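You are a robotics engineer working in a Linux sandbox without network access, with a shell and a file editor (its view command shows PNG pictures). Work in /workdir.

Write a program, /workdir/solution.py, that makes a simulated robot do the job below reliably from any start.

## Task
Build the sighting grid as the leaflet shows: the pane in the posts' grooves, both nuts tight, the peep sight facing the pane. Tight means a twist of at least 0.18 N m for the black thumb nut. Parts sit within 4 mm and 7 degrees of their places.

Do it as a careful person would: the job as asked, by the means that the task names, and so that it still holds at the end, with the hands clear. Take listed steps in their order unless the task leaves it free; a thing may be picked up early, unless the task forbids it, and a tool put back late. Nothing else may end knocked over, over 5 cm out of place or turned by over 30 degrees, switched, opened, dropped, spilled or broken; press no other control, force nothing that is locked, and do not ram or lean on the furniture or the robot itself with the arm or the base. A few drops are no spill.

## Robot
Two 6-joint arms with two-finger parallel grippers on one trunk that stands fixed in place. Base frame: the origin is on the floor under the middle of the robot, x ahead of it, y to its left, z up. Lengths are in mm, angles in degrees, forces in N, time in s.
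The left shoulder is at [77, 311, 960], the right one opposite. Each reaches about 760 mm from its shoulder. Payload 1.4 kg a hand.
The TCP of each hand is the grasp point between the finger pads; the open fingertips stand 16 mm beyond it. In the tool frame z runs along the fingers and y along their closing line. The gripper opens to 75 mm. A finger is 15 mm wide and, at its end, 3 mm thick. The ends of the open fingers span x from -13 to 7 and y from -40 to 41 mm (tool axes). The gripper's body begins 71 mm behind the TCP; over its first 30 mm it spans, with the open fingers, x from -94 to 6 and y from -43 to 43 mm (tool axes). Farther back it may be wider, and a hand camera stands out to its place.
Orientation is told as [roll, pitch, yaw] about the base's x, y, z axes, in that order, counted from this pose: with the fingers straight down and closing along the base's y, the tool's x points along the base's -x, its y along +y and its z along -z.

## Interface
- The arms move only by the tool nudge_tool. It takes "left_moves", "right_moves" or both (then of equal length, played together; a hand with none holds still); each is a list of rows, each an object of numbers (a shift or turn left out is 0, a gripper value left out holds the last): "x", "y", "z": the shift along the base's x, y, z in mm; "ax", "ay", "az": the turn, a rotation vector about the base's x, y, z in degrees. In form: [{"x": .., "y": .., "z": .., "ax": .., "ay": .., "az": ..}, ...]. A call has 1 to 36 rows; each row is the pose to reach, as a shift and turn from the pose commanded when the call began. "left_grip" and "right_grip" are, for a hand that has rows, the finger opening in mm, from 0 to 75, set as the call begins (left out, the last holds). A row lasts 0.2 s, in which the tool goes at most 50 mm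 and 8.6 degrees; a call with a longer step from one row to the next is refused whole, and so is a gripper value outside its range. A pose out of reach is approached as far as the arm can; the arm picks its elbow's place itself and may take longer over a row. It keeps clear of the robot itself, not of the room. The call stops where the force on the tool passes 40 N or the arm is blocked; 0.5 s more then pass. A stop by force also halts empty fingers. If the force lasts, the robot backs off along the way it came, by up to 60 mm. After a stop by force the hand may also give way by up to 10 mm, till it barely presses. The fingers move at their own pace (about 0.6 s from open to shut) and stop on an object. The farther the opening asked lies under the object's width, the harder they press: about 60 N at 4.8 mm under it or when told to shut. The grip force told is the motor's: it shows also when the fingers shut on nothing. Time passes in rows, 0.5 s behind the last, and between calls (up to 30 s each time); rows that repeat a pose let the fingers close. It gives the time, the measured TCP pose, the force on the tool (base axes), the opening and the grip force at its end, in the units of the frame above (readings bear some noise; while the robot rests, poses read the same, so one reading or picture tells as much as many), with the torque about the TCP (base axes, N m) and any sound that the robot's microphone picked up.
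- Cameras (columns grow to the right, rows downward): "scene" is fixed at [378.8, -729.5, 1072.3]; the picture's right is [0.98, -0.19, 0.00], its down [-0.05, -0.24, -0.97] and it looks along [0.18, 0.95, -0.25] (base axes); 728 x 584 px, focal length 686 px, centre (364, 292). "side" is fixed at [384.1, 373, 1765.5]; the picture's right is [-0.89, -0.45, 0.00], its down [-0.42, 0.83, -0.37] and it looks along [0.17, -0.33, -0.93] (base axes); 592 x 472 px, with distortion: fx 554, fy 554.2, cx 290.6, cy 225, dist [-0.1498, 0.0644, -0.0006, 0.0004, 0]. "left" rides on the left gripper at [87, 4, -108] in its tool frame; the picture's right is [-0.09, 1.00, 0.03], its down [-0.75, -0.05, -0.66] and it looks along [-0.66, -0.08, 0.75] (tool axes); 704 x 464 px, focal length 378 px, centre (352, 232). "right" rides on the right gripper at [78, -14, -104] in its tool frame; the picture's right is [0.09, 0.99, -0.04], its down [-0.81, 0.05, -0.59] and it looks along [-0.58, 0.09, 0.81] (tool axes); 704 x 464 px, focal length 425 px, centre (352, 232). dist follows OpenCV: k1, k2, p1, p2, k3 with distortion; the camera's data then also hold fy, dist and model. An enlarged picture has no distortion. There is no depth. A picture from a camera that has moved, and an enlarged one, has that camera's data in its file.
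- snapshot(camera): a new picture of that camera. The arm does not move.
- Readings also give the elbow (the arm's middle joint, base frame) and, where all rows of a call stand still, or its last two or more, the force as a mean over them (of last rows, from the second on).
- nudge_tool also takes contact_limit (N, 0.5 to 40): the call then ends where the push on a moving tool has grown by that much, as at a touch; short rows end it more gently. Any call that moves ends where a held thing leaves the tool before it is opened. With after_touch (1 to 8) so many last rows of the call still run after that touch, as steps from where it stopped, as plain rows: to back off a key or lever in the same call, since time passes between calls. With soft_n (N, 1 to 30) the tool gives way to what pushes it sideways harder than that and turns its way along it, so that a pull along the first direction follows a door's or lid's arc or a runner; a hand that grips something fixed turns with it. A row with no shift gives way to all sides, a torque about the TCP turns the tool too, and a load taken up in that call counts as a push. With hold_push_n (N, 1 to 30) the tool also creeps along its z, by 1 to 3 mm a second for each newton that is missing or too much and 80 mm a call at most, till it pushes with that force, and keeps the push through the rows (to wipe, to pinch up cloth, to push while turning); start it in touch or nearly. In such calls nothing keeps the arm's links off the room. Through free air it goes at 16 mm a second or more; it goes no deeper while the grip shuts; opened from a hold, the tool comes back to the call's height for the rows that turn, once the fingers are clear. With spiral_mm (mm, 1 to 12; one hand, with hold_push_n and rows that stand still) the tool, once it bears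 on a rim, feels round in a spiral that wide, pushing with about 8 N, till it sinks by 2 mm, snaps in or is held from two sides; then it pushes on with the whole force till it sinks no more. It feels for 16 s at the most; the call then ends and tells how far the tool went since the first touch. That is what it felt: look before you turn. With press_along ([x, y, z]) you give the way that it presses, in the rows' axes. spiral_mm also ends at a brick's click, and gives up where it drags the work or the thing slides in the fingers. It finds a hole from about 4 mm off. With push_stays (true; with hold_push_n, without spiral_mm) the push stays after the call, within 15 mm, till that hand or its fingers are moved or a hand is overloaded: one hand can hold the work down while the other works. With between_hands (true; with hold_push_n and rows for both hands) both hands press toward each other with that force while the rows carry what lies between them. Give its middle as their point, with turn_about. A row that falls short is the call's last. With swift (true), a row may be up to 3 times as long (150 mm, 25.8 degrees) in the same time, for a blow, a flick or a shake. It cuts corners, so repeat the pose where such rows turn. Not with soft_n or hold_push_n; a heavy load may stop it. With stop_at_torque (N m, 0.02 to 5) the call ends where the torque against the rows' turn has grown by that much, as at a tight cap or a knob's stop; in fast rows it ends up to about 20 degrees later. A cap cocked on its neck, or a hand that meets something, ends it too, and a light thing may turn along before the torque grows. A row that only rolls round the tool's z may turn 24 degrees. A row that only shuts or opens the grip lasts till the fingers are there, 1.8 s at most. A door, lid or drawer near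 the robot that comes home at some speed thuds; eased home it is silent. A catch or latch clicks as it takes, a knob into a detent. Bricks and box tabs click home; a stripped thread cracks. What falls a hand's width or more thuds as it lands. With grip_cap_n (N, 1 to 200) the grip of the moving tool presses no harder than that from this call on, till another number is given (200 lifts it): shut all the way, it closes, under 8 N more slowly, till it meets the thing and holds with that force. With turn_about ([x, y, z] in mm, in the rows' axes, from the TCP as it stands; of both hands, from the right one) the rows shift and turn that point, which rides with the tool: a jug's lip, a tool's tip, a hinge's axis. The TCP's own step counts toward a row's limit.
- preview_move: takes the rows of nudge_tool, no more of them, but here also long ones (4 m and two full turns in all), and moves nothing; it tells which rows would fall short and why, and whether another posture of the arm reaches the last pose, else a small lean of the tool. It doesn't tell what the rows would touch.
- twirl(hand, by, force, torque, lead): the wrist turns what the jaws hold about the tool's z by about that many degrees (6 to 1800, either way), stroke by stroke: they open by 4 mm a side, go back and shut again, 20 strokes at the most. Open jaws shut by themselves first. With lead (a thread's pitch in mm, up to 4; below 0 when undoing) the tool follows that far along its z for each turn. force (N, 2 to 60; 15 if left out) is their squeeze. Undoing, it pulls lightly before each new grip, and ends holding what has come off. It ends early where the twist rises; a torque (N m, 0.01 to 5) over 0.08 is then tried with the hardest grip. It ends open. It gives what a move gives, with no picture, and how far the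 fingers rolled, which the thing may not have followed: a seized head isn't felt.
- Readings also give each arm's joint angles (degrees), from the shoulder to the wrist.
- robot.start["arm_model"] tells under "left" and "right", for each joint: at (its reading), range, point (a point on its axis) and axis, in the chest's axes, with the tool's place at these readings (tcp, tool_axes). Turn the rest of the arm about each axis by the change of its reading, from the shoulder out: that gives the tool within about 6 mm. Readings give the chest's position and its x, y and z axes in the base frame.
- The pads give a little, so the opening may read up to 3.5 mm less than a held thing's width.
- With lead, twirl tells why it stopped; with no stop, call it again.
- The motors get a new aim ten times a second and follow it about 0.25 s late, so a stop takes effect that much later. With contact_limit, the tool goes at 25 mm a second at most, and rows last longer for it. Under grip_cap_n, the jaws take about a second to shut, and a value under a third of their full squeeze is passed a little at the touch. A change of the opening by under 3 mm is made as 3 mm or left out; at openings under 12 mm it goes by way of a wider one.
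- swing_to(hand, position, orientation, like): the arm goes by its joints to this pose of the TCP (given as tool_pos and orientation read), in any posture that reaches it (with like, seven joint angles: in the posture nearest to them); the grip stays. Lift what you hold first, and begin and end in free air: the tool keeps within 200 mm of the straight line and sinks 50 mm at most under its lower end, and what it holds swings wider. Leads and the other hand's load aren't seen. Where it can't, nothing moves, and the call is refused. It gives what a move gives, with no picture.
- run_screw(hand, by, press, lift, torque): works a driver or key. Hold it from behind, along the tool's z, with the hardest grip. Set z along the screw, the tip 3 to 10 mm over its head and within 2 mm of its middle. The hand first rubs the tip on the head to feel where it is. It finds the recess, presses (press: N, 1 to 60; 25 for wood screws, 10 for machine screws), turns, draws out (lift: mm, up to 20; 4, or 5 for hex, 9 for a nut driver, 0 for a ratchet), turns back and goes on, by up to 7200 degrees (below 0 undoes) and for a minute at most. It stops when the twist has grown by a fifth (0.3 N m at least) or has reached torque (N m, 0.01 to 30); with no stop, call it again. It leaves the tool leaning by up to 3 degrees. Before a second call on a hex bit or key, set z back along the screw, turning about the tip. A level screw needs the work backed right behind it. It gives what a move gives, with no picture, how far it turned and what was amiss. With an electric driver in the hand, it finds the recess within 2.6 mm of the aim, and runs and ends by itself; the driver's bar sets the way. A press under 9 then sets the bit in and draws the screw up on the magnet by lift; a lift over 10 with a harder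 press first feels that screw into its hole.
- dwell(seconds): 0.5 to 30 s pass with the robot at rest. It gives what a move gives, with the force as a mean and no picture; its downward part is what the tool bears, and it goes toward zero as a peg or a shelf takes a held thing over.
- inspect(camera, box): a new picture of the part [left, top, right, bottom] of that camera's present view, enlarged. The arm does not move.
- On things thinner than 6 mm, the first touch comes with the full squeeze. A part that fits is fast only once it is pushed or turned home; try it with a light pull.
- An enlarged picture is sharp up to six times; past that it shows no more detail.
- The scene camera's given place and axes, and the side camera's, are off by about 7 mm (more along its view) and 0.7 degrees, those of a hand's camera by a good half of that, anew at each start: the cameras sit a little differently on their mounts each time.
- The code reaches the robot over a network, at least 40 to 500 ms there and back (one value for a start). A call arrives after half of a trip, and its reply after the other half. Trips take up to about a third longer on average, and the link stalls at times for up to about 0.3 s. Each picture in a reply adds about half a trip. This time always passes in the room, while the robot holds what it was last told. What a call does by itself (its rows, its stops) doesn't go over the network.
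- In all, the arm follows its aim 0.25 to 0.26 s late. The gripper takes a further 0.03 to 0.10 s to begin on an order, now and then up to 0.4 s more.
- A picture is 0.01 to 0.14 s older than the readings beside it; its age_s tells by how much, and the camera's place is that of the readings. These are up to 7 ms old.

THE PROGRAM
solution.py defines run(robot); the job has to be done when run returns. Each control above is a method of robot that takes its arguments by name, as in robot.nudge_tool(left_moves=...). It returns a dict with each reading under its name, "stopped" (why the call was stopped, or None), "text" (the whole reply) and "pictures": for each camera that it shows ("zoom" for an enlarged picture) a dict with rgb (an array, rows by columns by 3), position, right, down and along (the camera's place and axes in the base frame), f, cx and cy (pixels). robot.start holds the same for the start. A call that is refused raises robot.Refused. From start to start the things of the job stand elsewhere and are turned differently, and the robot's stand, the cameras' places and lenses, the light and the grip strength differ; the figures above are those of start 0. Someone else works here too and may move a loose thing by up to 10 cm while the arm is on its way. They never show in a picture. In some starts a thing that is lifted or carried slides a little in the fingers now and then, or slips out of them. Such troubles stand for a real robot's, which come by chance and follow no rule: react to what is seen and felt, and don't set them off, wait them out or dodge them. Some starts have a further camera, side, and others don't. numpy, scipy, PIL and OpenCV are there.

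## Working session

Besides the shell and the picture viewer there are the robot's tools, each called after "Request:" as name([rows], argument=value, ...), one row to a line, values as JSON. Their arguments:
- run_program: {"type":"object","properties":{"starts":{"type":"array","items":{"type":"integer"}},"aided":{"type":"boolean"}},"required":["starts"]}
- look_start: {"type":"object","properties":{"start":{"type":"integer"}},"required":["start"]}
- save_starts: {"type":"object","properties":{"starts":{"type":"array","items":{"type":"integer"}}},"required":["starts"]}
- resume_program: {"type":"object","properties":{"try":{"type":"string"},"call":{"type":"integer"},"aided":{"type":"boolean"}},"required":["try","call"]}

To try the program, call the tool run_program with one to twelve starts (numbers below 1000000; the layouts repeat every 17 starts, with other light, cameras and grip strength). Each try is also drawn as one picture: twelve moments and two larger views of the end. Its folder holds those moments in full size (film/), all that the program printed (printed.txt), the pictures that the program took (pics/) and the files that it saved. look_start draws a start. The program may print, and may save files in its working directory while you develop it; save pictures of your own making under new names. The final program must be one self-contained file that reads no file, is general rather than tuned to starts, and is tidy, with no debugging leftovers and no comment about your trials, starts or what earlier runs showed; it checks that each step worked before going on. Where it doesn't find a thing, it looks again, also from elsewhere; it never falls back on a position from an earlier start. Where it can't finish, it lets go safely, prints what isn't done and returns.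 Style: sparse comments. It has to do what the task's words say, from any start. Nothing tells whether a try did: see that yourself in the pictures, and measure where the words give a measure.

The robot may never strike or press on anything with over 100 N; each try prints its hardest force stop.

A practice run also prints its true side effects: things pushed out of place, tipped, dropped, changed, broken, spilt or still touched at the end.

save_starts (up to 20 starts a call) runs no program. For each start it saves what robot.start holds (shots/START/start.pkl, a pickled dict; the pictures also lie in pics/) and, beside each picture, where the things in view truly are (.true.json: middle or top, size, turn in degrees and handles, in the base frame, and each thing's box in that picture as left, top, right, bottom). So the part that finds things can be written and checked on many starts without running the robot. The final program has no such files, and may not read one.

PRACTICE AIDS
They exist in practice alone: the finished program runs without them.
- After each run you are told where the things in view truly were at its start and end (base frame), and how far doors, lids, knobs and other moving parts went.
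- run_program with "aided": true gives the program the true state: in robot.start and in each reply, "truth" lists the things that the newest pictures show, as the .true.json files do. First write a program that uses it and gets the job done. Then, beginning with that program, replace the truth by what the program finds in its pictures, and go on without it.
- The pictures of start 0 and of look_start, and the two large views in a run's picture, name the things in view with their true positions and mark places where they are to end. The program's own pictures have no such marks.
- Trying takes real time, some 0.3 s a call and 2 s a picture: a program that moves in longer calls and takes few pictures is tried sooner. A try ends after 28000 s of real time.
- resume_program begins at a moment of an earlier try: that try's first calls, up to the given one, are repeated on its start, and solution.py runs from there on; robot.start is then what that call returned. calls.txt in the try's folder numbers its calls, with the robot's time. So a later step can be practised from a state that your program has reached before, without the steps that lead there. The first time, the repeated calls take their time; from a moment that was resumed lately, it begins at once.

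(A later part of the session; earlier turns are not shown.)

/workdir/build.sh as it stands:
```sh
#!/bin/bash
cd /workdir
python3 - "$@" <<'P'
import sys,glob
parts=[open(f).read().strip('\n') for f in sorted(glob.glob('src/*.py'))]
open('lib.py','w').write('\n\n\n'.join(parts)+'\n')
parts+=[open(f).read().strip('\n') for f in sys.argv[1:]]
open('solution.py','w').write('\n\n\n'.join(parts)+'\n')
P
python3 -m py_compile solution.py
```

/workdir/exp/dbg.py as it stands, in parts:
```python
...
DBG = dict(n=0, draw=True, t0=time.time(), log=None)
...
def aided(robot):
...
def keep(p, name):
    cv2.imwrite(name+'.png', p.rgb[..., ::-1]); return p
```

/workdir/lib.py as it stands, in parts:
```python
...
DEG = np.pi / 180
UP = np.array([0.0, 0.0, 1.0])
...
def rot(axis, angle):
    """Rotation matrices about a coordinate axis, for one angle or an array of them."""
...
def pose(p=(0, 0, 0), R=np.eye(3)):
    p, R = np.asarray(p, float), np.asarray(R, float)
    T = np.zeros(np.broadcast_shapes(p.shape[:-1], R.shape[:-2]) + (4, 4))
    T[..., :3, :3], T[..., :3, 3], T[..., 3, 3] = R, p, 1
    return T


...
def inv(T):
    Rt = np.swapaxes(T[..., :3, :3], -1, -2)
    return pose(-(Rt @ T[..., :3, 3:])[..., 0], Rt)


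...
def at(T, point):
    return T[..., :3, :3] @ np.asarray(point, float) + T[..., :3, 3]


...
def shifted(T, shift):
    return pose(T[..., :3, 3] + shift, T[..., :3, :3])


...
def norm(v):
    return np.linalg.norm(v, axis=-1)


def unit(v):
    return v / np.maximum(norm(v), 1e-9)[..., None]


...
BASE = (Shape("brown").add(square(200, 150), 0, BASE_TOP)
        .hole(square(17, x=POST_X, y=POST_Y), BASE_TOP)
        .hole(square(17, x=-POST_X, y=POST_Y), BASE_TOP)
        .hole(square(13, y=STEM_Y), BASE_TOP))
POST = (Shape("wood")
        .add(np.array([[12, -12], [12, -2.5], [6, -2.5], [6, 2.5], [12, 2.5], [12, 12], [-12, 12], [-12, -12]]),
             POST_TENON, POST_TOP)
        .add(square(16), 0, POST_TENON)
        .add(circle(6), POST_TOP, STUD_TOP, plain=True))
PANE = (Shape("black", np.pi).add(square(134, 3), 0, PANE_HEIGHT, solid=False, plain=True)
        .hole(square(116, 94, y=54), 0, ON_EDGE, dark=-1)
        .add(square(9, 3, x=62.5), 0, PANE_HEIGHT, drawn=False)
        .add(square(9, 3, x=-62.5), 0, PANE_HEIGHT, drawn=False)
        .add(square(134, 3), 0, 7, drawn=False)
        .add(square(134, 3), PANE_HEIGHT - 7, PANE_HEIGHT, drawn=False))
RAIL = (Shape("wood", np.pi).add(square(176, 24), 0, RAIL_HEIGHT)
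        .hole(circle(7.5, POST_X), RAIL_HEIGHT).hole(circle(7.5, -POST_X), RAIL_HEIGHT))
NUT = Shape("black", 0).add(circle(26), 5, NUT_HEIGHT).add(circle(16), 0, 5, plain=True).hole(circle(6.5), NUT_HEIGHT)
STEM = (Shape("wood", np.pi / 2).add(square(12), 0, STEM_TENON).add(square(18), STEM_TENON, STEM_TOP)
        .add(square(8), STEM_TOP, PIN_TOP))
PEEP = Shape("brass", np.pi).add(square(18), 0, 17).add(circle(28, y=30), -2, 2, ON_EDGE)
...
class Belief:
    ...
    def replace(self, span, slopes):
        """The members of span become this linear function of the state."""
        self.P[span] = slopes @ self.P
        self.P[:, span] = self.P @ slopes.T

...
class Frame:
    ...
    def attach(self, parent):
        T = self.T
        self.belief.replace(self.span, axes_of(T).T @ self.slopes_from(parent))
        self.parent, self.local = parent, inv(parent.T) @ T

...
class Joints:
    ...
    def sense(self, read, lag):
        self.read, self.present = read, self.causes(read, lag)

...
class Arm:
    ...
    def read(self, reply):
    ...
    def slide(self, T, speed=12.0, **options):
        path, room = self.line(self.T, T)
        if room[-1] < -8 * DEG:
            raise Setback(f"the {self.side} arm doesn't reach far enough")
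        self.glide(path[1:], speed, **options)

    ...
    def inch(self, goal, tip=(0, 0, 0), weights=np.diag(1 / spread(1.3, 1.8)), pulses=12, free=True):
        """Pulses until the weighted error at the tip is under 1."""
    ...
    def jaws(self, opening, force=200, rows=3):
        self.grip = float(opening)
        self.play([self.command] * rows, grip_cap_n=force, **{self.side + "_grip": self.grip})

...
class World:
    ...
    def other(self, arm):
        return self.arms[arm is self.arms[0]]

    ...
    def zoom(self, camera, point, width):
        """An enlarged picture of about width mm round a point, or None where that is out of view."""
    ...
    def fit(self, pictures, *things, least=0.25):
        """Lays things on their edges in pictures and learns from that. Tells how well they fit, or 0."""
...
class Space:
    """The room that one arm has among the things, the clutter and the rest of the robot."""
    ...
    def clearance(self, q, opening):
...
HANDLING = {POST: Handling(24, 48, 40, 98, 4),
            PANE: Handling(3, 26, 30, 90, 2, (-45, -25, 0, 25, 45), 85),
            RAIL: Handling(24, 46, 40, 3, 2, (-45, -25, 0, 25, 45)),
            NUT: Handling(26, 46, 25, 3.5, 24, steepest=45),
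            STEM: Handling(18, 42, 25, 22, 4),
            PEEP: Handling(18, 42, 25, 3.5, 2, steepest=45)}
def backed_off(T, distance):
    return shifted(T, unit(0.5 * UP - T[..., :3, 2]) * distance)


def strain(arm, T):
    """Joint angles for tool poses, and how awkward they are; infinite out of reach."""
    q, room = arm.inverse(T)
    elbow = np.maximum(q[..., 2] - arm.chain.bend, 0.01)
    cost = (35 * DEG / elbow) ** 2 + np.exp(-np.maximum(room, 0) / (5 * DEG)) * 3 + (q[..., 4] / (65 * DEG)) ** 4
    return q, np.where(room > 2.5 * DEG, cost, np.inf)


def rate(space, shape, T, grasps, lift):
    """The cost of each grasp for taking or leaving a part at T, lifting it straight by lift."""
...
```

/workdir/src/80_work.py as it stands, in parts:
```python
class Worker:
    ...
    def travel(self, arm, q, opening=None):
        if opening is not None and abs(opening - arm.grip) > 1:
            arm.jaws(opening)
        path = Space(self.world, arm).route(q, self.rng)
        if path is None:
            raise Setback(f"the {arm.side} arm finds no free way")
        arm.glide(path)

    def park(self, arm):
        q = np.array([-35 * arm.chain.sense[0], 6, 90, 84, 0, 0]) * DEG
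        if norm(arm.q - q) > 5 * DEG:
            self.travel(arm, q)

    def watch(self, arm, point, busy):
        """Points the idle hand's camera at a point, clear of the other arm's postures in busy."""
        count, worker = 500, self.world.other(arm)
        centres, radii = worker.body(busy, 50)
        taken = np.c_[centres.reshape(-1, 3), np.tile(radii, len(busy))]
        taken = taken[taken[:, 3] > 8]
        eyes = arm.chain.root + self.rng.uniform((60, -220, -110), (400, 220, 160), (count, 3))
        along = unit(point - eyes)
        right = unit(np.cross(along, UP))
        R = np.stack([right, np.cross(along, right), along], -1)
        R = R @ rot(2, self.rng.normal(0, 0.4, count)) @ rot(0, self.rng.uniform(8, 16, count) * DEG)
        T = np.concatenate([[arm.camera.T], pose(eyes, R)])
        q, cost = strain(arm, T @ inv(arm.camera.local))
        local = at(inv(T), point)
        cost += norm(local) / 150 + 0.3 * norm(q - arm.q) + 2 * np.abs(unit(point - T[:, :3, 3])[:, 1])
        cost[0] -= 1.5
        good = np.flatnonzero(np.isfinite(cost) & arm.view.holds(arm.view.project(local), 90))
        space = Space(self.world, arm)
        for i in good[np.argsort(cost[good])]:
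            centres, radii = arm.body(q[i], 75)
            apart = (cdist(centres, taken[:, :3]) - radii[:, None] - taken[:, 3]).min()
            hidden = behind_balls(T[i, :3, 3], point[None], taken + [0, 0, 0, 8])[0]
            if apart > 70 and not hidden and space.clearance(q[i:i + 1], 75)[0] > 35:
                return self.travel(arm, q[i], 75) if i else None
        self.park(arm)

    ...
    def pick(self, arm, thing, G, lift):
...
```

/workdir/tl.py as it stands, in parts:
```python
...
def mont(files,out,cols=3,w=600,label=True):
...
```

Request:
run_program(starts=[1], aided=true)

```text
start 1: the program ran to its end; ended at 185 s after 131 calls; force stops 0; side effects: none; picture: runs/020_start1/film.png
truly, at the start (base frame, mm): grid frame base middle [432.0, 0.0, 746.0], turned -97.0 degrees; grooved post middle [365.0, 156.0, 818.0], turned 165.0 degrees; grooved post middle [427.0, 152.0, 818.0], turned 9.0 degrees; grid pane middle [448.0, -192.0, 793.0], turned -16.0 degrees; top rail middle [263.0, -72.0, 743.0], turned -90.0 degrees; sight stem middle [257.0, 134.0, 762.0], turned 79.0 degrees; peep sight middle [230.0, 59.0, 757.0], turned -57.0 degrees; black thumb nut middle [342.0, -300.0, 743.0], turned 54.0 degrees; black thumb nut middle [228.0, -233.0, 743.0], turned -17.0 degrees; post holder middle [427.0, 152.0, 746.0], turned -93.0 degrees; pane holder middle [448.0, -190.0, 747.0], turned -106.0 degrees; wooden palm middle [454.0, 304.0, 783.0], turned -126.0 degrees; thick thumb middle [280.0, 362.0, 763.0], turned -73.0 degrees; brass column middle [451.0, -377.0, 812.0], turned -85.0 degrees; prism arm middle [257.0, -380.0, 750.0], turned -130.0 degrees; column holder middle [451.0, -377.0, 749.0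], turned -85.0 degrees
truly, at the end (base frame, mm): grid frame base middle [432.0, 0.0, 746.0], turned -97.0 degrees; grooved post middle [364.0, 156.0, 818.0], turned 166.0 degrees; grooved post middle [426.0, 153.0, 818.0], turned 9.0 degrees; grid pane middle [447.0, -194.0, 793.0], turned -16.0 degrees; top rail middle [260.0, -75.0, 743.0], turned -90.0 degrees; sight stem middle [257.0, 135.0, 762.0], turned 80.0 degrees; peep sight middle [227.0, 60.0, 757.0], turned -57.0 degrees; black thumb nut middle [341.0, -299.0, 743.0], turned 54.0 degrees; black thumb nut middle [228.0, -233.0, 743.0], turned -17.0 degrees; pane holder middle [448.0, -191.0, 747.0], turned -106.0 degrees; brass column middle [451.0, -377.0, 812.0], turned -85.0 degrees; column holder middle [451.0, -377.0, 749.0], turned -85.0 degrees; thick thumb middle [280.0, 362.0, 763.0], turned -73.0 degrees; leaflet middle [670.0, -57.0, 868.0], turned -91.0 degrees; wrist stand middle [328.0, 510.0, 766.0], turned -78.0 degrees; prism arm middle [257.0, -380.0, 750.0], turned -130.0 degrees
```

```bash
cd /workdir && cat runs/020_start1/trace.txt | cut -c1-130 | tail -n +22 && python3 - <<'E'
from tl import *
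d='runs/020_start1/'
import os
fs=[f for n in ('post','stem','peep','rail','nut','pane') for f in sorted(glob.glob(d+n+'_*.png'))]
print(fs)
mont(fs[:9],'tmp/a.png',3,600); mont(fs[9:],'tmp/b.png',3,600)
E
```

```text
    7   fit 22 peep sight side:34/0.48 [-0.08 -0.17 -0.   -0.   -0.   -0.01]
    7   fit 23 black thumb nut side:26/0.66 [ 0.2   0.12 -0.01  0.    0.    0.  ]
    7   fit 24 black thumb nut side:29/0.64 [ 0.14 -0.07  0.   -0.    0.    0.  ]
    7 PICK grooved post 0.11816332663183092
   10   fit 25 grooved post left:202/0.38 [-0.03 -0.21 -0.08 -0.15 -0.    0.2 ]
   12   fit 26 finger left:86/0.60 left:85/0.61 [-0.21  0.05  0.25 -0.03 -0.06 -0.  ]
   12   fit 27 grooved post left:137/0.56 [-0.   -0.06 -0.01 -0.04 -0.    0.12]
   13   fit 28 grooved post left:169/0.43 [-0.01 -0.02 -0.02 -0.01  0.    0.05]
   15   fit 29 grooved post left:198/0.43 [-0.01 -0.08 -0.04 -0.05  0.    0.  ]
   15 at grasp [ 1.4  -0.23  0.35 -0.14  0.55  0.03]
   17 opening 23.5 39.6
   18   fit 30 grooved post left:197/0.49 [-0.33  0.45 -0.14 -0.19  0.71  0.93]
   22   fit 31 grooved post left:193/0.58 [-0.8   0.17 -0.84  0.27  0.99 -0.05]
   22 in hand [ 0.18  0.3   2.79 -0.46  2.33 -0.98] 23.5
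   22   fit 32 grooved post scene:333/0.61 [ 1.85  0.37  1.63 -0.21 -1.42 -0.48]
   29 down [-2.91  0.57 -4.75 -0.22  0.7  -0.03]
   30 PICK sight stem 0.13484940048230215
   33   fit 33 sight stem left:207/0.62 [-0.01 -0.05  0.02 -0.    0.   -0.18]
   34   fit 34 finger left:84/0.50 left:85/0.45 [ 0.03  0.05  0.03  0.    0.   -0.05]
   34   fit 35 sight stem left:79/0.49 [ 0.01  0.    0.   -0.   -0.   -0.11]
   36   fit 36 sight stem left:90/0.41 [ 0.   -0.   -0.02  0.    0.   -0.12]
   37   fit 37 sight stem left:99/0.44 [-0.   -0.01 -0.01  0.    0.   -0.01]
   37 at grasp [ 0.01  0.07  0.9   0.06  0.11 -0.3 ]
   38 opening 17.5 22.3
   39   fit 38 sight stem left:65/0.47 [-0.89 -2.54  0.97 -3.69  0.65  1.01]
   41   fit 39 sight stem left:66/0.52 [ 0.28  0.8   0.93 -0.56  0.18 -0.17]
   41 in hand [ 0.04 -0.16 -1.23 -0.26 -4.46 -1.11] 17.5
   42   fit 40 sight stem scene:14/0.73 [ 0.36 -0.01  0.23 -0.11 -0.06  0.04]
   44 down [-0.15  0.1  -0.14  0.07  0.1  -0.08]
   46 PICK peep sight 0.751122285936515
   48   fit 41 peep sight left:225/0.73 [ 0.11  0.07 -0.    0.    0.   -1.15]
   49   fit 42 finger left:84/0.46 left:85/0.56 [-0.01  0.04  0.04 -0.01 -0.   -0.01]
   49   fit 43 peep sight left:65/0.69 [-0.02  0.   -0.   -0.   -0.    0.01]
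   50   fit 44 peep sight left:76/0.61 [ 0.   -0.   -0.01 -0.   -0.   -0.02]
   52   fit 45 peep sight left:82/0.61 [ 0.    0.01 -0.01  0.   -0.   -0.05]
   54 at grasp [-0.23  0.89  2.36 -0.11 -0.07 -0.11]
   56 opening 17.7 24.0
   56   fit 46 peep sight left:55/0.69 [-1.26 -1.    0.13  0.02 -0.46  0.57]
   59   fit 47 peep sight left:72/0.65 [-0.33  0.48  1.05 -0.61  0.13 -0.2 ]
   59 in hand [ 0.24 -0.4   1.2  -0.35 -0.75 -0.37] 17.7
   68 down [ 0.41 -0.35  1.18 -0.02  0.02 -0.03]
   69 PICK top rail 0.7061693942398923
   76   fit 48 finger right:92/0.56 right:90/0.54 [0. 0. 0. 0. 0. 0.]
   76   fit 49 top rail right:97/0.84 [ 0.    0.02  0.01  0.   -0.   -0.01]
   78   fit 50 top rail right:111/0.90 [-0.   -0.01 -0.01  0.   -0.    0.  ]
   79   fit 51 top rail right:149/0.76 [-0.   -0.   -0.01  0.   -0.   -0.  ]
   79 at grasp [ 0.05 -0.58  0.93  0.28 -0.48 -0.14]
   80 opening 23.0 37.6
   81   fit 52 top rail right:124/0.77 [-0.91 -0.14  0.07  0.11  0.38  0.18]
   83   fit 53 top rail right:122/0.78 [-0.03 -0.21  0.02  0.04  0.15  0.  ]
   83 in hand [ 0.76  0.09  0.46 -0.3  -0.69 -0.  ] 23.0
   84   fit 54 top rail scene:306/0.68 [ 0.23  0.98 -0.1  -0.11 -0.89  0.09]
   90 down [ 0.53  1.1  -1.24 -0.04  0.1   0.12]
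   92 PICK black thumb nut 0.6127523402436031
   95   fit 55 black thumb nut right:209/0.42 [ 0.   -0.05 -0.    0.   -0.   -0.  ]
   96   fit 56 finger right:92/0.59 right:90/0.48 [-0.09  0.06  0.07 -0.    0.    0.09]
   96   fit 57 black thumb nut right:67/0.47 [ 0.  0. -0. -0.  0. -0.]
   98   fit 58 black thumb nut right:78/0.58 [-0.01 -0.    0.02 -0.    0.   -0.  ]
  100   fit 59 black thumb nut right:80/0.56 [-0.   -0.    0.01 -0.    0.   -0.  ]
  100 at grasp [ 0.54 -0.57  1.04  0.28  0.33  0.05]
  101 opening 25.1 25.2
  102   fit 60 black thumb nut right:65/0.66 [-0.11  1.67  0.32  0.31  0.18 -0.05]
  104   fit 61 black thumb nut right:62/0.66 [-0.09  0.18  0.1  -0.07  0.1   0.29]
  104 in hand [ 1.14  0.27  0.08  0.21  0.74 -0.03] 25.1
  105   fit 62 black thumb nut scene:71/0.04 [ 0.  0.  0.  0. -0. -0.]
  110 down [ 0.89  0.1   0.33  0.01  0.13 -0.  ]
  112 PICK grid pane 0.1620147583878277
  114   fit 63 grid pane right:124/0.81 [ 0.42  0.67  0.08  0.44 -0.25 -0.09]
  116   fit 64 finger right:92/0.54 right:87/0.47 [-0.08 -0.01  0.02 -0.02  0.    0.11]
  116   fit 65 grid pane right:64/0.54 [ 0.03  0.03 -0.    0.01 -0.01 -0.01]
  117   fit 66 grid pane right:73/0.45 [ 0.07  0.06  0.    0.03 -0.05 -0.02]
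  119   fit 67 grid pane right:83/0.43 [ 0.29  0.31 -0.02  0.14 -0.17 -0.04]
  120 at grasp [-0.82  0.57  0.32 -0.06 -0.48 -0.12]
  121 opening 2.3 31.0
  122   fit 68 grid pane right:54/0.80 [ 2.53 -0.38 -0.37 -0.15 -1.54 -0.39]
  125   fit 69 grid pane right:72/0.65 [ 1.06  0.88 -0.07 -0.02 -0.53  0.95]
  125 in hand [-0.32  1.    0.7  -0.77 -2.5  -0.33] 2.3
  126   fit 70 grid pane scene:272/0.48 [-2.65  1.38  0.16  0.75  1.45 -0.16]
  131 down [-1.11  0.21 -2.53 -0.08  0.36  0.05]
['runs/020_start1/post_foot_scene.png', 'runs/020_start1/post_top.png', 'runs/020_start1/stem_foot_scene.png', 'runs/020_start1/stem_top.png', 'runs/020_start1/rail_foot_scene.png', 'runs/020_start1/nut_foot_scene.png', 'runs/020_start1/nut_top.png', 'runs/020_start1/pane_foot_scene.png', 'runs/020_start1/pane_top.png']Traceback (most recent call last):
  File "<stdin>", line 6, in <module>
  File "/workdir/tl.py", line 17, in mont
    h=max(i.shape[0] for i in ims)
ValueError: max() iterable argument is empty
```

View /workdir/tmp/a.png

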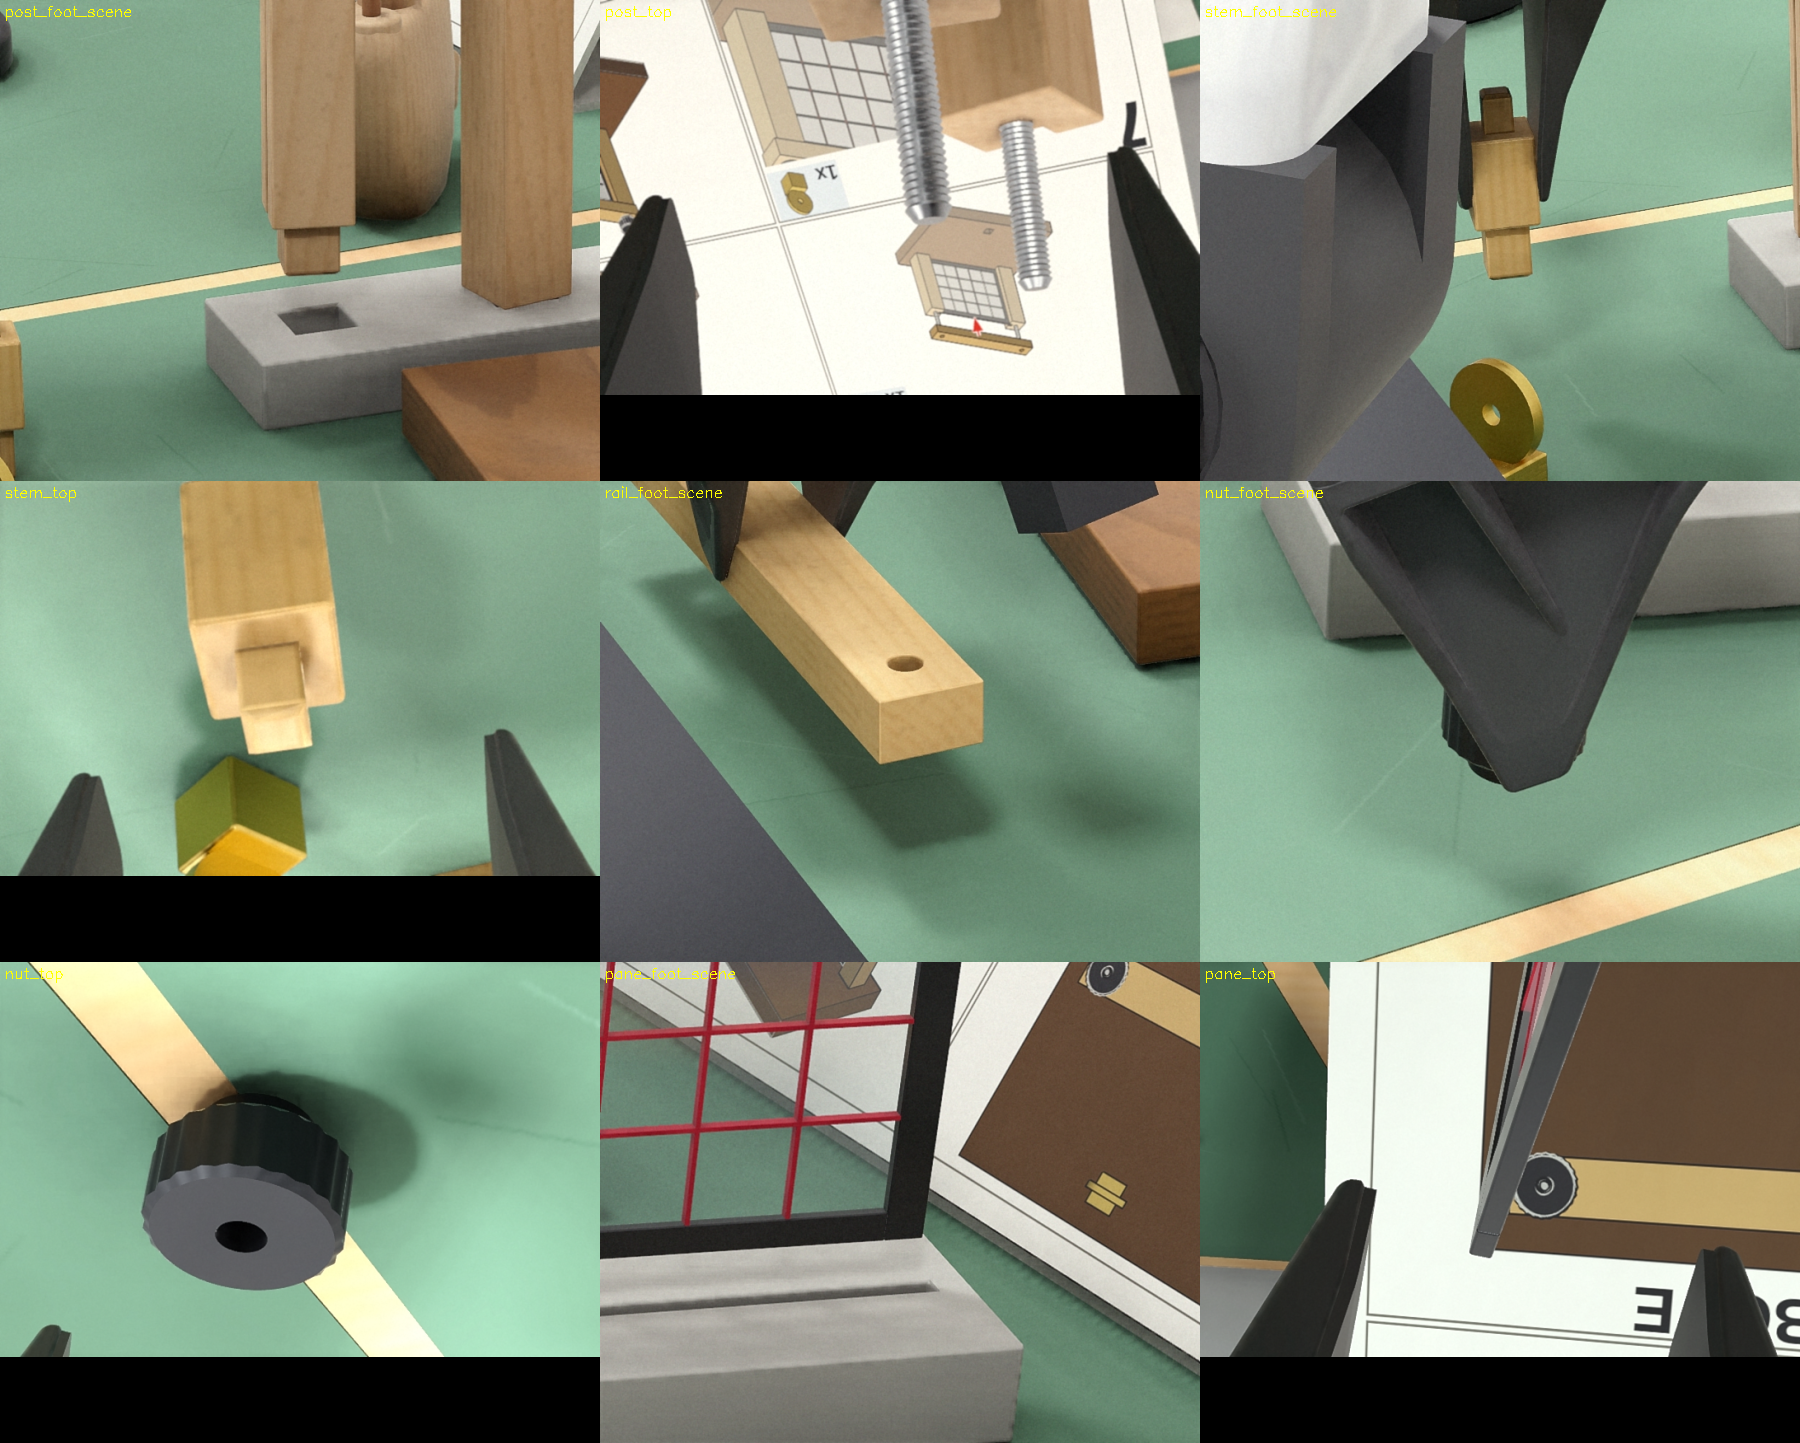

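View /workdir/tmp/b.png

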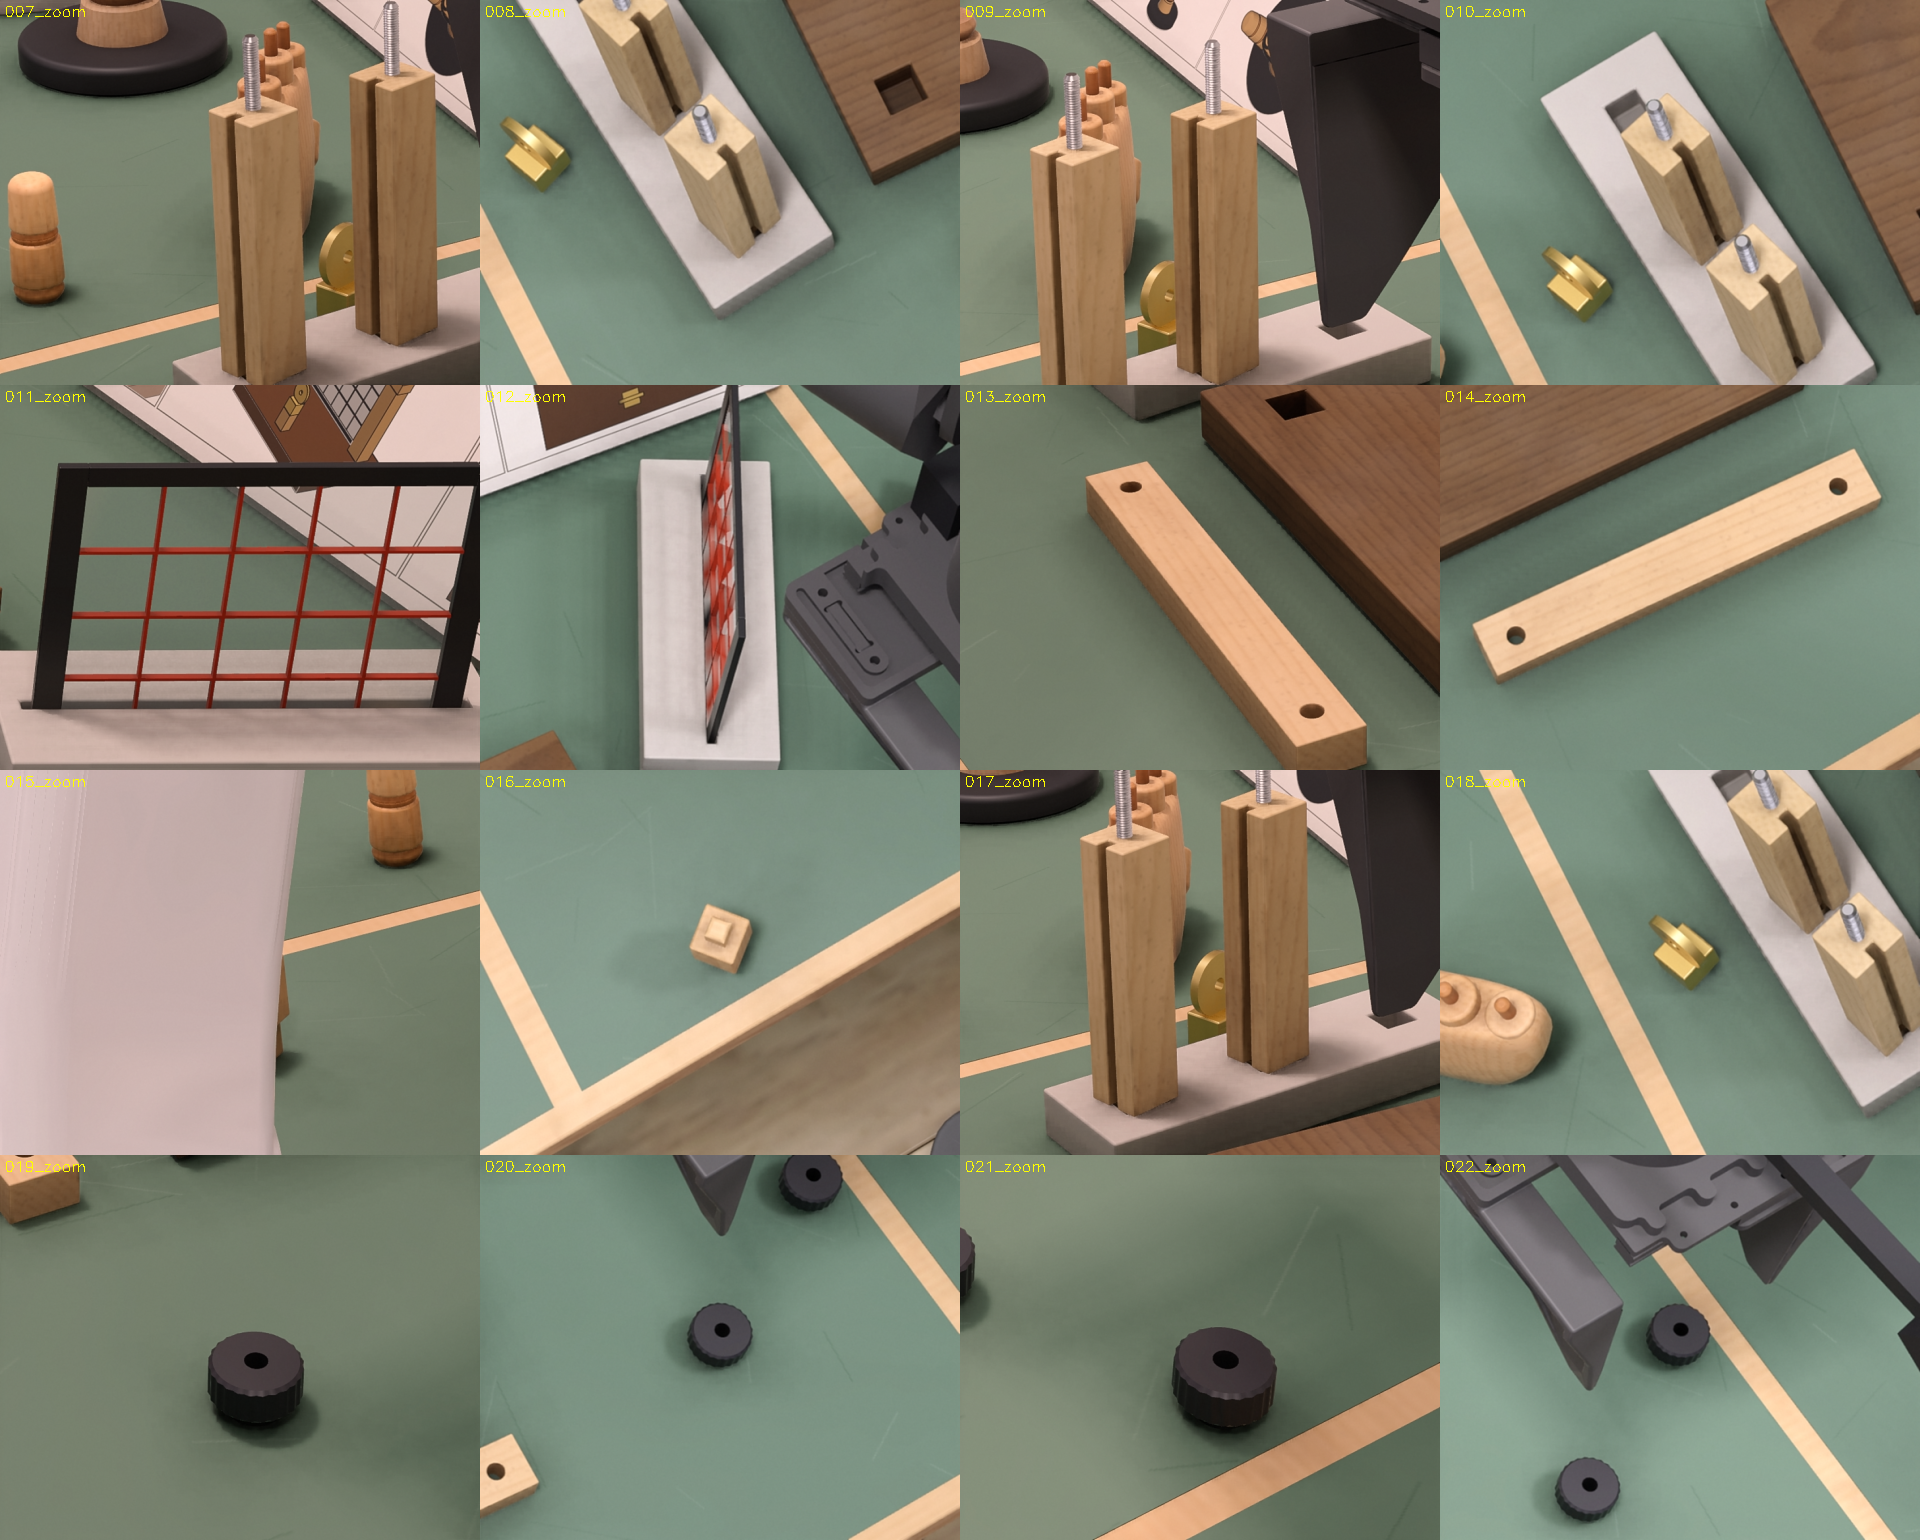

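```bash
cd /workdir && cat exp/dims.py tmp/ba.py; ls runs/008_start1 runs/008_start1/pics | head -30; ls runs/002_start4/pics runs/003_start5/pics | grep -c zoom.png
```

```text
DIM=dict(bw=200,bd=150,bh=22,sx=73,sy=48,sw=17,ty=-52,tw=13,
 pw=24,ph=110,gw=5,gd=6,ten=16,tl=16,st=29,sd=6,
 gl=134,gh=108,gt=3,gs=9,gb=7,rl=176,rw=24,rh=15,rx=73,rd=7.5,
 nd=26,nh=16,nc=5,ncd=16,nb=6.5,aw=12,ah=14,mw=18,mh=44,cw=8,ch=53,ew=18,eh=17,ed=28,et=4,ez=30,
 hw=56,hl=176,hh=21,kw=60,kl=156,kh=24)
def make(d):
    d=type('D',(),d)
    ON_EDGE=pose(R=rot(0,np.pi/2)); S={}
    S['base']=Shape('brown').add(square(d.bw,d.bd),0,d.bh).hole(square(d.sw,x=d.sx,y=d.sy),d.bh).hole(square(d.sw,x=-d.sx,y=d.sy),d.bh).hole(square(d.tw,y=d.ty),d.bh)
    h=d.pw/2; g=d.gw/2; r=h-d.gd; top=d.tl+d.ph
    S['post']=(Shape('wood').add(np.array([[h,-h],[h,-g],[r,-g],[r,g],[h,g],[h,h],[-h,h],[-h,-h]]),d.tl,top).add(square(d.ten),0,d.tl).add(circle(d.sd),top,top+d.st,plain=True))
    S['pane']=Shape('black',np.pi).add(square(d.gl,d.gt),0,d.gh,plain=True,solid=False)
    S['rail']=Shape('wood',np.pi).add(square(d.rl,d.rw),0,d.rh).hole(circle(d.rd,d.rx),d.rh).hole(circle(d.rd,-d.rx),d.rh)
    S['nut']=Shape('black',0).add(circle(d.nd),d.nc,d.nh).add(circle(d.ncd),0,d.nc,plain=True).hole(circle(d.nb),d.nh)
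    S['stem']=Shape('wood',np.pi/2).add(square(d.aw),0,d.ah).add(square(d.mw),d.ah,d.mh).add(square(d.cw),d.mh,d.ch)
    S['peep']=Shape('brass',np.pi).add(square(d.ew),0,d.eh).add(circle(d.ed,y=d.ez),-d.et/2,d.et/2,ON_EDGE)
    S['holder']=Shape('white',np.pi).add(square(d.hw,d.hl),0,d.hh)
    S['stand']=Shape('white',np.pi).add(square(d.kw,d.kl),0,d.kh)
    return S
KIND={'grid frame base':'base','grooved post':'post','grid pane':'pane','top rail':'rail','sight stem':'stem','peep sight':'peep','black thumb nut':'nut','post holder':'holder','pane holder':'stand'}
from lib import *; from tl import *
import sys,time
exec(open('exp/dims.py').read())
np.set_printoptions(precision=2,suppress=True,linewidth=200)
rng=np.random.default_rng(0)
def fingers(op):
    S=Shape('black'); h=op/2
    for s in(1,-1):
        S.solids.append(Solid([(x,s*(h+y),z) for x,z,t in((7,16,3),(-5,16,3),(7,-54,23),(7,-70,23),(-97,-70,23),(-70,-54,23)) for y in(0,t)]))
    S.add(square(104,80,-44),-88,-60,drawn=False); return S
def draw(p,eye,S,objs,bl):
    im=p.rgb[...,::-1].copy()
    for k,T in objs:
        for u,v in Outline(p,eye,S[k],T,bl).pixels: cv2.circle(im,(int(u*16),int(v*16)),12,(255,0,255),-1,16,4)
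    return im
def rel(T,eye):
    d=T[:3,3]-eye[:3,3]; A=-np.eye(6); A[:3,3:]=np.cross(np.eye(3),d); return A
def solve(run,sid,S):
    D=pickle.load(open(f'runs/{run}/data.pkl','rb'))
    objs=[[KIND[t['name']],upright(*t['centre'][:2],t['foot_top_z'][0],t['yaw']*DEG)] for t in truth(sid) if t['name'] in KIND]
    o0=[o[1].copy() for o in objs]
    P=[Picture(c,d) for c,l,d in D['pics']]; eyes=[p.told.copy() for p in P]; F=fingers(75); mounts=[]
    for (c,l,d),p in zip(D['pics'],P):
        if l is None: mounts.append(None); continue
        r=l[1]; T=pose(r[c+'_tool_pos'],Rotation.from_euler('xyz',r[c+'_orientation'],degrees=True).as_matrix()@np.diag([-1.,1,-1])); mounts.append(inv(p.told)@T)
    def blockers(i): return [(S[k],T,-0.15) for k,T in objs if S[k].solids]+([(F,eyes[i]@mounts[i],4)] if mounts[i] is not None else [])
    for i,p in enumerate(P):
      for rnd in (1,.3):
        O=[(Outline(p,eyes[i],S[k],T,blockers(i)),T) for k,T in objs]; O=[o for o in O if len(o[0])]
        sd=np.r_[[5]*3,[(2.5 if mounts[i] is not None else .5)*DEG]*3]*rnd
        z,sc=best_shift(p,np.vstack([o.pixels for o,T in O]),np.vstack([o.normals for o,T in O]),np.vstack([o.flow@rel(T,eyes[i])*sd for o,T in O]),rng)
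        eyes[i]=moved(eyes[i],z*sd)
      if mounts[i] is None:
          for j in range(i+1,len(P)):
              if P[j].camera==p.camera: eyes[j]=eyes[i].copy()
      print(round(sc,2),end=' '); del p.edge_distance
    n=6*(len(P)+len(objs))
    for w in (3,2,1.5,1,.8,.8):
        H=np.zeros((n,n)); g=np.zeros(n); R=[]
        for i,p in enumerate(P):
            a=np.arange(6)+6*i; W=1/np.r_[[20]*3,[5*DEG]*3]**2; H[a,a]+=W; g[a]+=W*step_between(eyes[i],p.told)
            bl=blockers(i)
            for j,(k,T) in enumerate(objs):
                o=Outline(p,eyes[i],S[k],T,bl)
                if len(o)<5: continue
                o.search(6); r,wt=o.match(w); J=np.c_[o.rows@rel(T,eyes[i]),o.rows]; b=np.r_[a,np.arange(6)+6*(len(P)+j)]
                H[np.ix_(b,b)]+=J.T@(J*wt[:,None]); g[b]+=J.T@(wt*r); R.append(np.c_[r,wt])
        for j,(k,T) in enumerate(objs):
            a=np.arange(6)+6*(len(P)+j); t=2 if k in('post','pane') else .02; W=1/np.r_[[1 if t>1 else .4]*2,.4,t*DEG,t*DEG,.4*DEG]**2; H[a,a]+=W; g[a]+=W*step_between(T,o0[j])
        dx=np.linalg.solve(H,g).reshape(-1,6); R=np.vstack(R)
        eyes[:]=[moved(e,d) for e,d in zip(eyes,dx)]
        for o,d in zip(objs,dx[len(P):]): o[1]=moved(o[1],d)
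    print('\nrms',np.sqrt((R[:,0]**2*R[:,1]).sum()/R[:,1].sum()),R[:,1].mean())
    for (k,T),T0 in zip(objs,o0): print(k,step_between(T0,T)/[1,1,1,DEG,DEG,DEG])
    pickle.dump((eyes,objs),open(f'tmp/{run}.pkl','wb'))
    return P,eyes,objs,blockers
if __name__=='__main__':
    S=make(DIM); t=time.time()
    P,eyes,objs,bl=solve('008_start13',13,S); print(time.time()-t)
    mont([draw(P[i],eyes[i],S,objs,bl(i)) for i in(2,4,6,31)],'tmp/a.png',2,728)
runs/008_start1:
calls.txt
data.pkl
film
film.png
pics
printed.txt
solution.py

runs/008_start1/pics:
000_left.json
000_left.png
000_right.json
000_right.png
000_scene.json
000_scene.png
000_side.json
000_side.png
006_scene.json
006_scene.png
007_zoom.json
007_zoom.png
008_zoom.json
008_zoom.png
009_side.json
009_side.png
010_zoom.json
010_zoom.png
011_zoom.json
011_zoom.png
33
```

```bash
cd /workdir && python3 - <<'E'
s=open('src/80_work.py').read()
s=s.replace("rot(2, self.rng.normal(0, 0.4, count))","rot(2, self.rng.uniform(0, 2 * np.pi, count))").replace("count, worker = 500,","count, worker = 2000,")
open('src/80_work.py','w').write(s)
E
cat > exp/e10.py <<'E'
def run(robot):
    W, w, g = aided(robot); out = []; rng = W.rng; DBG['draw'] = False
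    def shoot(cam, t, shots):
        ps = [p for p in (w.zoom(cam, at(t.T, c), width) for c, width in shots) if p]
        if not ps: return
        w.fit(ps[:1], t); w.fit(ps, t)
        for p in ps:
            keep(p, '%s_%02d_%d' % (t.name.split()[-1], len(out), ps.index(p)))
            for k in ('smooth', 'edge_distance', 'drawn'): p.__dict__.pop(k, None)
        out.append((t.name, [p.__dict__ for p in ps], w.cameras[cam].T, t.T))
    def aim(arms, point, want, dist):
        best = []
        for arm in arms:
            n = 3000; d = unit(want + rng.normal(size=(n, 3))*.35); r = dist*rng.uniform(1, 1.8, n); along = -d; right = unit(np.cross(along, UP))
            R = np.stack([right, np.cross(along, right), along], -1)@rot(2, rng.uniform(0, 7, n))@rot(0, 8*DEG)
            q, c = strain(arm, pose(point+d*r[:, None], R)@inv(arm.camera.local)); c = .2*c+norm(d-want)+r/dist
            i = np.argsort(c)[:200]; i = i[np.isfinite(c[i])]
            if len(i): i = i[Space(w, arm).clearance(q[i], 75) > 20]
            if len(i): best.append((c[i[0]], arm, q[i[0]]))
        if not best: return None
        _, arm, q = min(best, key=lambda b: b[0]); W.travel(arm, q, 75); return arm
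    plan = {BASE: [((0, 0, 22), 300), ((73, 48, 22), 40), ((-73, 48, 22), 40), ((0, -52, 22), 40)],
            POST: [((0, 0, 125), 250), ((0, 0, 132), 60)], STEM: [((0, 0, 27), 150), ((0, 0, 27), 66)], PEEP: [((0, 0, 22), 150), ((0, 0, 22), 58)],
            RAIL: [((0, 0, 8), 300), ((73, 0, 15), 40), ((-73, 0, 15), 40)], NUT: [((0, 0, 8), 150), ((0, 0, 8), 40)], PANE: [((0, 0, 60), 300), ((55, 0, 96), 45), ((-55, 0, 96), 45)]}
    for shape, shots in plan.items():
        t = g(shape)[0]
        for want in ((-.3, 0, 1), (-.7, .7, .5), (-.7, -.7, .5), (-1, 0, .2)):
            arm = aim(w.arms, at(t.T, shots[0][0]), unit(np.array(want)), 220 if shape in (BASE, RAIL, PANE) else 150)
            if arm: shoot(arm.side, t, shots)
        for a in w.arms: W.park(a)
    for shape, arm in ((POST, w.arms[0]), (STEM, w.arms[0]), (PEEP, w.arms[0]), (RAIL, w.arms[1]), (NUT, w.arms[1])):
        t = g(shape)[0]; H = HANDLING[shape]; o = w.other(arm)
        c = rate(Space(w, arm, [t], True), shape, t.T, H.grasps, 35)+H.costs; G = H.grasps[c.argmin()]
        W.park(o); W.pick(arm, t, G, 35); home = shifted(arm.T, -35*UP); up = arm.q
        s = -arm.chain.sense[0]; n = 20000
        T = pose(rng.uniform((300, -50, 950), (450, 50, 1100), (n, 3)), Rotation.random(n).as_matrix())
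        q, c = strain(arm, T@inv(t.local)); c = .2*c - s*T[:, 1, 2]*3; i = np.argsort(c)[:100]; i = i[Space(w, arm).clearance(q[i], 30) > 30]
        W.travel(arm, q[i[0]])
        foot = (73, 0, 0) if shape is RAIL else (0, 0, 4)
        for k in range(3):
            if aim([o], at(t.T, foot), unit(-t.T[:3, 2]+(k > 0)*1.5*unit(np.cross(t.T[:3, 2], rng.normal(size=3)))), 170): shoot(o.side, t, [(t.shape.middle, 250), (foot, 45)])
        W.park(o); W.travel(arm, up)
        arm.slide(shifted(home, 22*UP)); arm.inch(shifted(home, 20*UP), inv(G)[:3, 3]); arm.slide(home, 6)
        arm.jaws(H.opening); arm.load = None; t.attach(w.table)
        arm.slide(backed_off(arm.T, 50))
        pickle.dump(out, open('data.pkl', 'wb'))
E
./build.sh exp/dbg.py exp/e10.py
```

```text
(no output)
```

Request:
run_program(starts=[1], aided=true)

```text
start 1: the program ran to its end; ended at 455 s after 227 calls; force stops 0; side effects: none; picture: runs/021_start1/film.png
truly, at the start (base frame, mm): grid frame base middle [432.0, 0.0, 746.0], turned -97.0 degrees; grooved post middle [365.0, 156.0, 818.0], turned 165.0 degrees; grooved post middle [427.0, 152.0, 818.0], turned 9.0 degrees; grid pane middle [448.0, -192.0, 793.0], turned -16.0 degrees; top rail middle [263.0, -72.0, 743.0], turned -90.0 degrees; sight stem middle [257.0, 134.0, 762.0], turned 79.0 degrees; peep sight middle [230.0, 59.0, 757.0], turned -57.0 degrees; black thumb nut middle [342.0, -300.0, 743.0], turned 54.0 degrees; black thumb nut middle [228.0, -233.0, 743.0], turned -17.0 degrees; post holder middle [427.0, 152.0, 746.0], turned -93.0 degrees; pane holder middle [448.0, -190.0, 747.0], turned -106.0 degrees; wooden palm middle [454.0, 304.0, 783.0], turned -126.0 degrees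; thick thumb middle [280.0, 362.0, 763.0], turned -73.0 degrees; brass column middle [451.0, -377.0, 812.0], turned -85.0 degrees; prism arm middle [257.0, -380.0, 750.0], turned -130.0 degrees; column holder middle [451.0, -377.0, 749.0], turned -85.0 degrees
truly, at the end (base frame, mm): grid frame base middle [432.0, 0.0, 746.0], turned -97.0 degrees; grooved post middle [389.0, 148.0, 832.0], turned 173.0 degrees; grooved post middle [427.0, 153.0, 818.0], turned 8.0 degrees; grid pane middle [448.0, -192.0, 793.0], turned -16.0 degrees; top rail middle [263.0, -74.0, 743.0], turned -90.0 degrees; sight stem middle [256.0, 135.0, 762.0], turned 80.0 degrees; peep sight middle [229.0, 59.0, 757.0], turned -57.0 degrees; black thumb nut middle [341.0, -298.0, 743.0], turned 54.0 degrees; black thumb nut middle [228.0, -233.0, 743.0], turned -17.0 degrees; prism arm middle [257.0, -380.0, 750.0], turned -130.0 degrees; brass column middle [451.0, -377.0, 812.0], turned -85.0 degrees; column holder middle [451.0, -377.0, 749.0], turned -85.0 degrees; pane holder middle [448.0, -190.0, 747.0], turned -106.0 degrees; thick thumb middle [280.0, 362.0, 763.0], turned -73.0 degrees; wrist stand middle [328.0, 510.0, 766.0], turned -78.0 degrees; lucida board middle [406.0, -591.0, 763.0], turned -96.0 degrees
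```

```bash
cd /workdir && python3 - <<'E' && echo ok
from tl import *
d='runs/021_start1/'
fs=sorted(glob.glob(d+'*_[0-9][0-9]_1.png'),key=lambda f:f.split('_')[-2])
print(len(fs))
mont(fs,'tmp/a.png',7,280)
E
```

```text
32
ok
```

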